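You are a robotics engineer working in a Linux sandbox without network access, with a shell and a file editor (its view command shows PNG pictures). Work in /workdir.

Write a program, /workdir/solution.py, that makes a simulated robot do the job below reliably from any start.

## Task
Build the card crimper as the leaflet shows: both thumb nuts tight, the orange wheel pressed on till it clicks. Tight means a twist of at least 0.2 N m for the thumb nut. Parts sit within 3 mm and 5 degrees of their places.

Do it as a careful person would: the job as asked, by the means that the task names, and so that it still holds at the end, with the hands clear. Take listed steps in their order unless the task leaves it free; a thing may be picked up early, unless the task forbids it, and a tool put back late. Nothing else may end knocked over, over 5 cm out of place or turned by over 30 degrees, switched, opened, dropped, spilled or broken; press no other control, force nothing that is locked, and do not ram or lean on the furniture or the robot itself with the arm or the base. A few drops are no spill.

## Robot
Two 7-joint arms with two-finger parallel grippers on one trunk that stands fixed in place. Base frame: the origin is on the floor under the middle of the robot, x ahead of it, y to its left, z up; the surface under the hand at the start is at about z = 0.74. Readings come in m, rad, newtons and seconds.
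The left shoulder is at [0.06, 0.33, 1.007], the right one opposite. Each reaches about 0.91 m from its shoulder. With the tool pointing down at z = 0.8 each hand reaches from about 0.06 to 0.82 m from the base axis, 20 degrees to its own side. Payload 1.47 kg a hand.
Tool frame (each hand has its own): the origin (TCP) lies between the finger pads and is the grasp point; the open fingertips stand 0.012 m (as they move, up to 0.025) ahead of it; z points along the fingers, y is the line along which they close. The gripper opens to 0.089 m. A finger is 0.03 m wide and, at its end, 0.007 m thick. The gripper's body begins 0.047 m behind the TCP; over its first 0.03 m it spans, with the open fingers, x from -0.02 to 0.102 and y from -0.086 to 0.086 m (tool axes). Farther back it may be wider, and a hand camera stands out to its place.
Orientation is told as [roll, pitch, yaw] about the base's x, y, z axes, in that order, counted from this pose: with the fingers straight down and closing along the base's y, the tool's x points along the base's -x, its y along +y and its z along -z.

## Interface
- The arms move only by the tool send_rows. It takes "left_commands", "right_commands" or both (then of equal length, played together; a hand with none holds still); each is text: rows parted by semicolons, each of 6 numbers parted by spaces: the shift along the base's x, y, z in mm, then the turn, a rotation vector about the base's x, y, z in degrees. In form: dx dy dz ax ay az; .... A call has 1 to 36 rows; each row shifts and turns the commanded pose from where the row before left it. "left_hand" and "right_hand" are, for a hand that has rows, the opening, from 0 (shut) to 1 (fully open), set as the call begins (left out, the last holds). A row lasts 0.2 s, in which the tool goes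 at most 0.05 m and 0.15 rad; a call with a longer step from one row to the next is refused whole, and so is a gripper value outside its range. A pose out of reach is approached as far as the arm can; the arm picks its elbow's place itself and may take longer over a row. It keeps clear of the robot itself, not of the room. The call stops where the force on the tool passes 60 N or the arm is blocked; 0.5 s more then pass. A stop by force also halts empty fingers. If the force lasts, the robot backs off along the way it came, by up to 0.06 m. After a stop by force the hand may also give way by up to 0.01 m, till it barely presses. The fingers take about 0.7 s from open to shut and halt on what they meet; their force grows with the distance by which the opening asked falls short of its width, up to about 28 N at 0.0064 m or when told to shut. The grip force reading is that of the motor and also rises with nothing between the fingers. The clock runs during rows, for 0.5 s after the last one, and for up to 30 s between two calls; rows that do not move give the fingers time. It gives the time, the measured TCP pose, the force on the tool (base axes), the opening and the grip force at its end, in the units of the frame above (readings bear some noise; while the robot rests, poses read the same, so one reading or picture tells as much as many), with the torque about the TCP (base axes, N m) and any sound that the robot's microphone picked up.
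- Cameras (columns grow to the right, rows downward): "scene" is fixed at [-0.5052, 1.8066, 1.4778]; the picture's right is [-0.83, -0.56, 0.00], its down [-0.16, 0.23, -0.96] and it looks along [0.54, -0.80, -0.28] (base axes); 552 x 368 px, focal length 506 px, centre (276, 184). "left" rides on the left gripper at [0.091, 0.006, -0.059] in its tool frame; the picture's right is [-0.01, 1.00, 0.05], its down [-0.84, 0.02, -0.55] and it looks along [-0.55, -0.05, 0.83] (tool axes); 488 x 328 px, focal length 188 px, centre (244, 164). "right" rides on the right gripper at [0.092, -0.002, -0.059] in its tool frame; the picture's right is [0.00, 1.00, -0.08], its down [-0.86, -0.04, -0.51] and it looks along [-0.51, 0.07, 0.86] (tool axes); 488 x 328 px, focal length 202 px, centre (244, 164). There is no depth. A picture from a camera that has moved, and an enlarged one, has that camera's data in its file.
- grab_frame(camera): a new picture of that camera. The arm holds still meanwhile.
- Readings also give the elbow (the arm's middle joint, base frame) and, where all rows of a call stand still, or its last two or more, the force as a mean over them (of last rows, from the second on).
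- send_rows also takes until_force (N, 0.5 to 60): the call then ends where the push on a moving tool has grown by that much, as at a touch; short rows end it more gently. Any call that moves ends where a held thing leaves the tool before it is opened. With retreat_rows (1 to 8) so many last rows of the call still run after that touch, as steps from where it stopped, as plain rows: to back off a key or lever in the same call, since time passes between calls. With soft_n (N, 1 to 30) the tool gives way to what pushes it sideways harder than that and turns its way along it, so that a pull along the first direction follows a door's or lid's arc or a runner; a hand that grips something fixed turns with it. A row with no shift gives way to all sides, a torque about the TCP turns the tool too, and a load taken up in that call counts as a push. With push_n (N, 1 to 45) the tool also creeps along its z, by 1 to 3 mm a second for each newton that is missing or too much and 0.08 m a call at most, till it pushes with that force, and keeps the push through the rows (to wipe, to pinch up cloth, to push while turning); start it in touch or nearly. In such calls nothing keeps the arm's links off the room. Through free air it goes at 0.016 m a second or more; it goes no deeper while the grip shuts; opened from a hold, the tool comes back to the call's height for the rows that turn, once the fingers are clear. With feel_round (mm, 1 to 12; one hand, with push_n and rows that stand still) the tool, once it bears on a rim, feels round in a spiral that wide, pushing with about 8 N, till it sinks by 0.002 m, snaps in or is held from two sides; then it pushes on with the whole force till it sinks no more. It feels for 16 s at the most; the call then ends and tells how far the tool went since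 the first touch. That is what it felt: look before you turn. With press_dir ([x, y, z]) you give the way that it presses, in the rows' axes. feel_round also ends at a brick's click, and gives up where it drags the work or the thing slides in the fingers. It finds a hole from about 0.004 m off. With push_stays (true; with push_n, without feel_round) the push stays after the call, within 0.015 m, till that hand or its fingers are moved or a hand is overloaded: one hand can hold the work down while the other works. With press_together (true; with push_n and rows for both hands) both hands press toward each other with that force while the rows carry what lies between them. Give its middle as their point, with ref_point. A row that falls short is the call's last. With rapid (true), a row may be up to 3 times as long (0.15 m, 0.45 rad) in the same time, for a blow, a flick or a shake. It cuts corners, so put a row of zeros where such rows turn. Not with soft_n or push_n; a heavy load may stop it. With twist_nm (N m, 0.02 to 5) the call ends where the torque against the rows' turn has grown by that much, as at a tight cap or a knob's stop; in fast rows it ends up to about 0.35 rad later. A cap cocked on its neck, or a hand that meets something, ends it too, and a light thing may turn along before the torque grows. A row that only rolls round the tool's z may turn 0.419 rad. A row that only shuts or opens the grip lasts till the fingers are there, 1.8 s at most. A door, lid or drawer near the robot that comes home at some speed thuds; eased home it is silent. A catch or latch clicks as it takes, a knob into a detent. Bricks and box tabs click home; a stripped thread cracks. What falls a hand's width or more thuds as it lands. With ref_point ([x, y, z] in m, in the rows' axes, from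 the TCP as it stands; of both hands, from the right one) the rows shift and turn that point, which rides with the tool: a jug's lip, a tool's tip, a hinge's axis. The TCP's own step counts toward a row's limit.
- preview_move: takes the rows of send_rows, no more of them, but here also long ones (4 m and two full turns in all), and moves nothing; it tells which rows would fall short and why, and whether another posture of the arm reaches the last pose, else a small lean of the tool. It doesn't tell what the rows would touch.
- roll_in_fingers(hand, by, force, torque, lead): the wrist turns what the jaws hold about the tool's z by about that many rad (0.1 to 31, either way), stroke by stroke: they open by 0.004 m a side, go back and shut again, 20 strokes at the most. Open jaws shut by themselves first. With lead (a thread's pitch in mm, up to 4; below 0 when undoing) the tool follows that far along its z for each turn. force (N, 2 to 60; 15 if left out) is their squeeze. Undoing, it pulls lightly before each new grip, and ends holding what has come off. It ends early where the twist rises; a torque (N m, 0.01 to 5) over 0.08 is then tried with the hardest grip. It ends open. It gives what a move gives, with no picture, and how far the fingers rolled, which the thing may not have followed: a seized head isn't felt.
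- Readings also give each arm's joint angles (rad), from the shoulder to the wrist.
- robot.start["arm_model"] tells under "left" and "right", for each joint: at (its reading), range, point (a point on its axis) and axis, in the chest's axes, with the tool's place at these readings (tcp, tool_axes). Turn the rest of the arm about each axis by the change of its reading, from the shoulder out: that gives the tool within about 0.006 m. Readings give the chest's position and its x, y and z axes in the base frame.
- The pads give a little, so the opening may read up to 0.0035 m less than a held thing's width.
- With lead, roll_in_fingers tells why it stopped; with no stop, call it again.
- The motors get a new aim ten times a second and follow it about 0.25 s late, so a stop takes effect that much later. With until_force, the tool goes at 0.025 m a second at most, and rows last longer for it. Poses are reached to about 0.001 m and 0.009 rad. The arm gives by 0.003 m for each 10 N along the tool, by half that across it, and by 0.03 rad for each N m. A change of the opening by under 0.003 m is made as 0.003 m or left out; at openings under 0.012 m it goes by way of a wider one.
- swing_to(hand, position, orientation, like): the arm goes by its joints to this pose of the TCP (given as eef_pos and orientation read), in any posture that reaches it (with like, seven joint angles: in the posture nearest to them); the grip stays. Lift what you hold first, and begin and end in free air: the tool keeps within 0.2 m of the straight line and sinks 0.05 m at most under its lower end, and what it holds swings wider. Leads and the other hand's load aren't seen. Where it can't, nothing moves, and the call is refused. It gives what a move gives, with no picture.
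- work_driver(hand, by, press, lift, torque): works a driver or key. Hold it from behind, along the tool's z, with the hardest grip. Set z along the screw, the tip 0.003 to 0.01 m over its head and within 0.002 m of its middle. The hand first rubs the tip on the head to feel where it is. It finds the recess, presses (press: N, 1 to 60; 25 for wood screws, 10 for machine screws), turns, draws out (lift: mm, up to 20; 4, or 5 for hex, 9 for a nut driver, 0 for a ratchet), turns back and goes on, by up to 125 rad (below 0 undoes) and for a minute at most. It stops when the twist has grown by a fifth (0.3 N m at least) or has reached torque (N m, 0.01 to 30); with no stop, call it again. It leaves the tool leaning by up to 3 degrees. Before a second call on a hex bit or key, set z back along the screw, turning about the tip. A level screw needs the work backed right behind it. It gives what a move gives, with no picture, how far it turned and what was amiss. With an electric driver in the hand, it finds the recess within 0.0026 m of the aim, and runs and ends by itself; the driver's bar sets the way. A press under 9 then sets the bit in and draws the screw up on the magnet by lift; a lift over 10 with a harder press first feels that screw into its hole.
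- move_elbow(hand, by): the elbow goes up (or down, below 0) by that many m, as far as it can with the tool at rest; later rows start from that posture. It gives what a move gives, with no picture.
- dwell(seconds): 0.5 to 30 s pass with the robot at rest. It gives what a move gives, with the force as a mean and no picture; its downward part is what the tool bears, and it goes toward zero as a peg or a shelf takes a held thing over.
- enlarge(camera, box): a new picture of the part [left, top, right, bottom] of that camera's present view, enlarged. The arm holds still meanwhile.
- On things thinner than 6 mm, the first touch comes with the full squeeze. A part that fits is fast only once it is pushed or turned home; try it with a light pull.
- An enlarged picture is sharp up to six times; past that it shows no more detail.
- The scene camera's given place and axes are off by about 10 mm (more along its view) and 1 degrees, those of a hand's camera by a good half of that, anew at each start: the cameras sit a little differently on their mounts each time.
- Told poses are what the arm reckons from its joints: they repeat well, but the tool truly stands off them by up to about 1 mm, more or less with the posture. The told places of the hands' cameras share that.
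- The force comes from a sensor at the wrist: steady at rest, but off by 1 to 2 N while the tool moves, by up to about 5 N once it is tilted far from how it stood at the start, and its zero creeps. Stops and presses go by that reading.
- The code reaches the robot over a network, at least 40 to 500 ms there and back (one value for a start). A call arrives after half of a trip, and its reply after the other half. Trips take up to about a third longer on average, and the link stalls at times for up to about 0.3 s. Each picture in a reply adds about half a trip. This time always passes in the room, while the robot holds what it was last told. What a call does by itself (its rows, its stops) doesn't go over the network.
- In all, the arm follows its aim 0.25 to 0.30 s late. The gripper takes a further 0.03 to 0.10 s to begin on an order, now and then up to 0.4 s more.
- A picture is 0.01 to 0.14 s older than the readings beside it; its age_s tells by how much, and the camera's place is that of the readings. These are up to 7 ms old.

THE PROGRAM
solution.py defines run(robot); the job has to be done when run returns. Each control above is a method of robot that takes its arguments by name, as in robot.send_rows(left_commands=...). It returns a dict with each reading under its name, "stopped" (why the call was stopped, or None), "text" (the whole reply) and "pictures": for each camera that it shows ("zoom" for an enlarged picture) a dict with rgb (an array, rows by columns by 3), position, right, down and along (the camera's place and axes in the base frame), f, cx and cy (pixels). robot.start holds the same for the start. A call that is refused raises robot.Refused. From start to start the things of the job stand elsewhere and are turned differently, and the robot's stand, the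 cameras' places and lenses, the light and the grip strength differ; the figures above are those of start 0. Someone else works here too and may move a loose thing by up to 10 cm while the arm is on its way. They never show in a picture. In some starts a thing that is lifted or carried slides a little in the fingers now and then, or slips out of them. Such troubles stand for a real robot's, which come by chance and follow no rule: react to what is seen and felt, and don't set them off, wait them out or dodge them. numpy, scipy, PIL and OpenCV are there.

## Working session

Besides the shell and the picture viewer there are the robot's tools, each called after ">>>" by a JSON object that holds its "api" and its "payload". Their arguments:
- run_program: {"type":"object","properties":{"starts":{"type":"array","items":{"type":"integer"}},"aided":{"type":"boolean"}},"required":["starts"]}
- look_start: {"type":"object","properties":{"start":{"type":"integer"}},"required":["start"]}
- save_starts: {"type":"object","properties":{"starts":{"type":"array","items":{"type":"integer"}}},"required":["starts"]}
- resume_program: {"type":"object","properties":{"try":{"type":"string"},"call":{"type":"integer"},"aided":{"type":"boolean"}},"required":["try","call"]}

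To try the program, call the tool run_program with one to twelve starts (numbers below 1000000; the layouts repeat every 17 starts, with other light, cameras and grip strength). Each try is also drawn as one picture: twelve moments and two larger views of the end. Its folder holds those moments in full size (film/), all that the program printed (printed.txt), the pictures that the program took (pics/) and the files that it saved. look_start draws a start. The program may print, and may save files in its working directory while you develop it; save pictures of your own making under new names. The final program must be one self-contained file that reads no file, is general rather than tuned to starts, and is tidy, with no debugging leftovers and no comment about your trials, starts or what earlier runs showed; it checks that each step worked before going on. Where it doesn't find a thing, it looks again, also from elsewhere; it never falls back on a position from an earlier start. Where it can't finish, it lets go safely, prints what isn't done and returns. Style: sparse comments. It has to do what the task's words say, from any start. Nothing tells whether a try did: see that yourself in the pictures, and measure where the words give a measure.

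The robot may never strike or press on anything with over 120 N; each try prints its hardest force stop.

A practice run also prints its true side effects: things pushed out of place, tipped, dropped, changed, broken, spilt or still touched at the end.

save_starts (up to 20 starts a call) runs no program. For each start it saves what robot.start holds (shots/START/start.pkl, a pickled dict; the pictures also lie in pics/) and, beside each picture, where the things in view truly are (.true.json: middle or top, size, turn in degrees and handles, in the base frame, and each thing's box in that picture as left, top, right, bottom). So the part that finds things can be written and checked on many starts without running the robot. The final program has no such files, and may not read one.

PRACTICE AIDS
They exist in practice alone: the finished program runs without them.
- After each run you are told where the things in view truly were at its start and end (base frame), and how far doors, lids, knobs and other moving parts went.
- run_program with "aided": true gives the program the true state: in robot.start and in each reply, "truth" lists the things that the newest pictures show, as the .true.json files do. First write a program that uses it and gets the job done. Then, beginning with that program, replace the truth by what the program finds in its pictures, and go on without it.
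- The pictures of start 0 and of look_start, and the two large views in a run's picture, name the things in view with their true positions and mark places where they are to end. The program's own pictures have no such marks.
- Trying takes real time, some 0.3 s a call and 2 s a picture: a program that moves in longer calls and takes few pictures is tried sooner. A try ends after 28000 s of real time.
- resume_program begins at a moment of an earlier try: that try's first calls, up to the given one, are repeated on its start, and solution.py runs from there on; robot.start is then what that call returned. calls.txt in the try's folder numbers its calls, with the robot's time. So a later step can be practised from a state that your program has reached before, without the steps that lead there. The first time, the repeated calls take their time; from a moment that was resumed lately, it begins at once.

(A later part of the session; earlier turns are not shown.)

View /tmp/m.png

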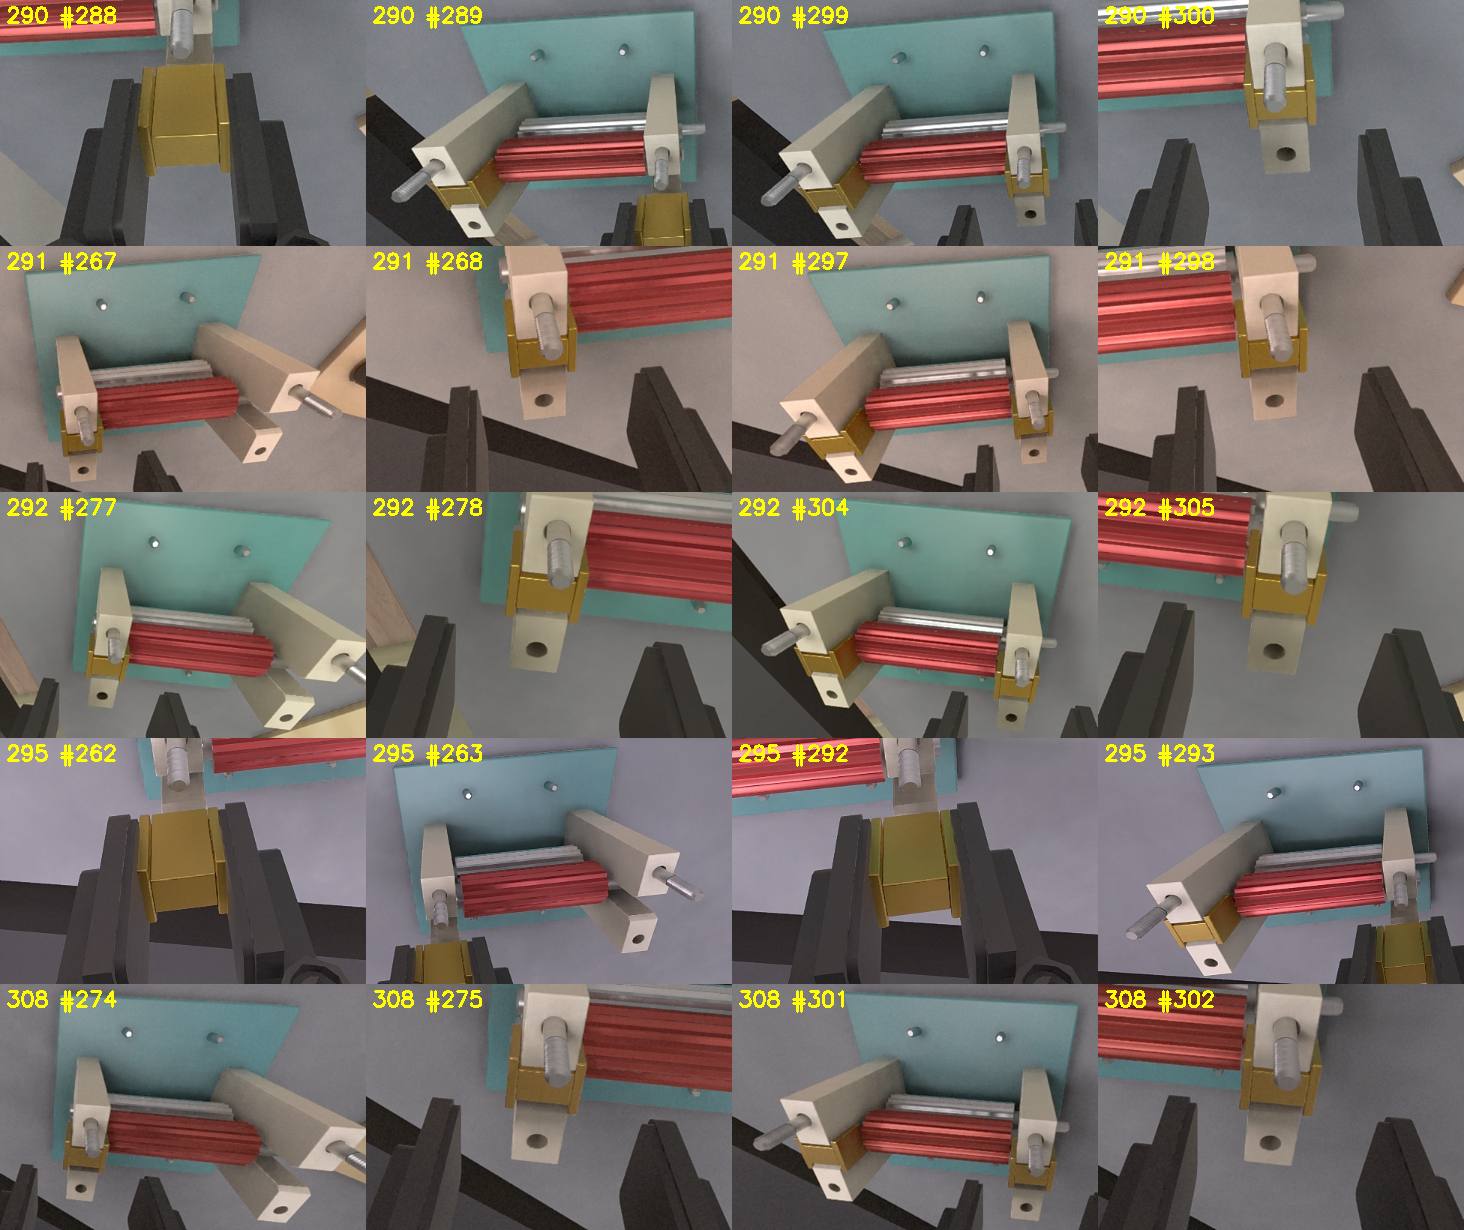

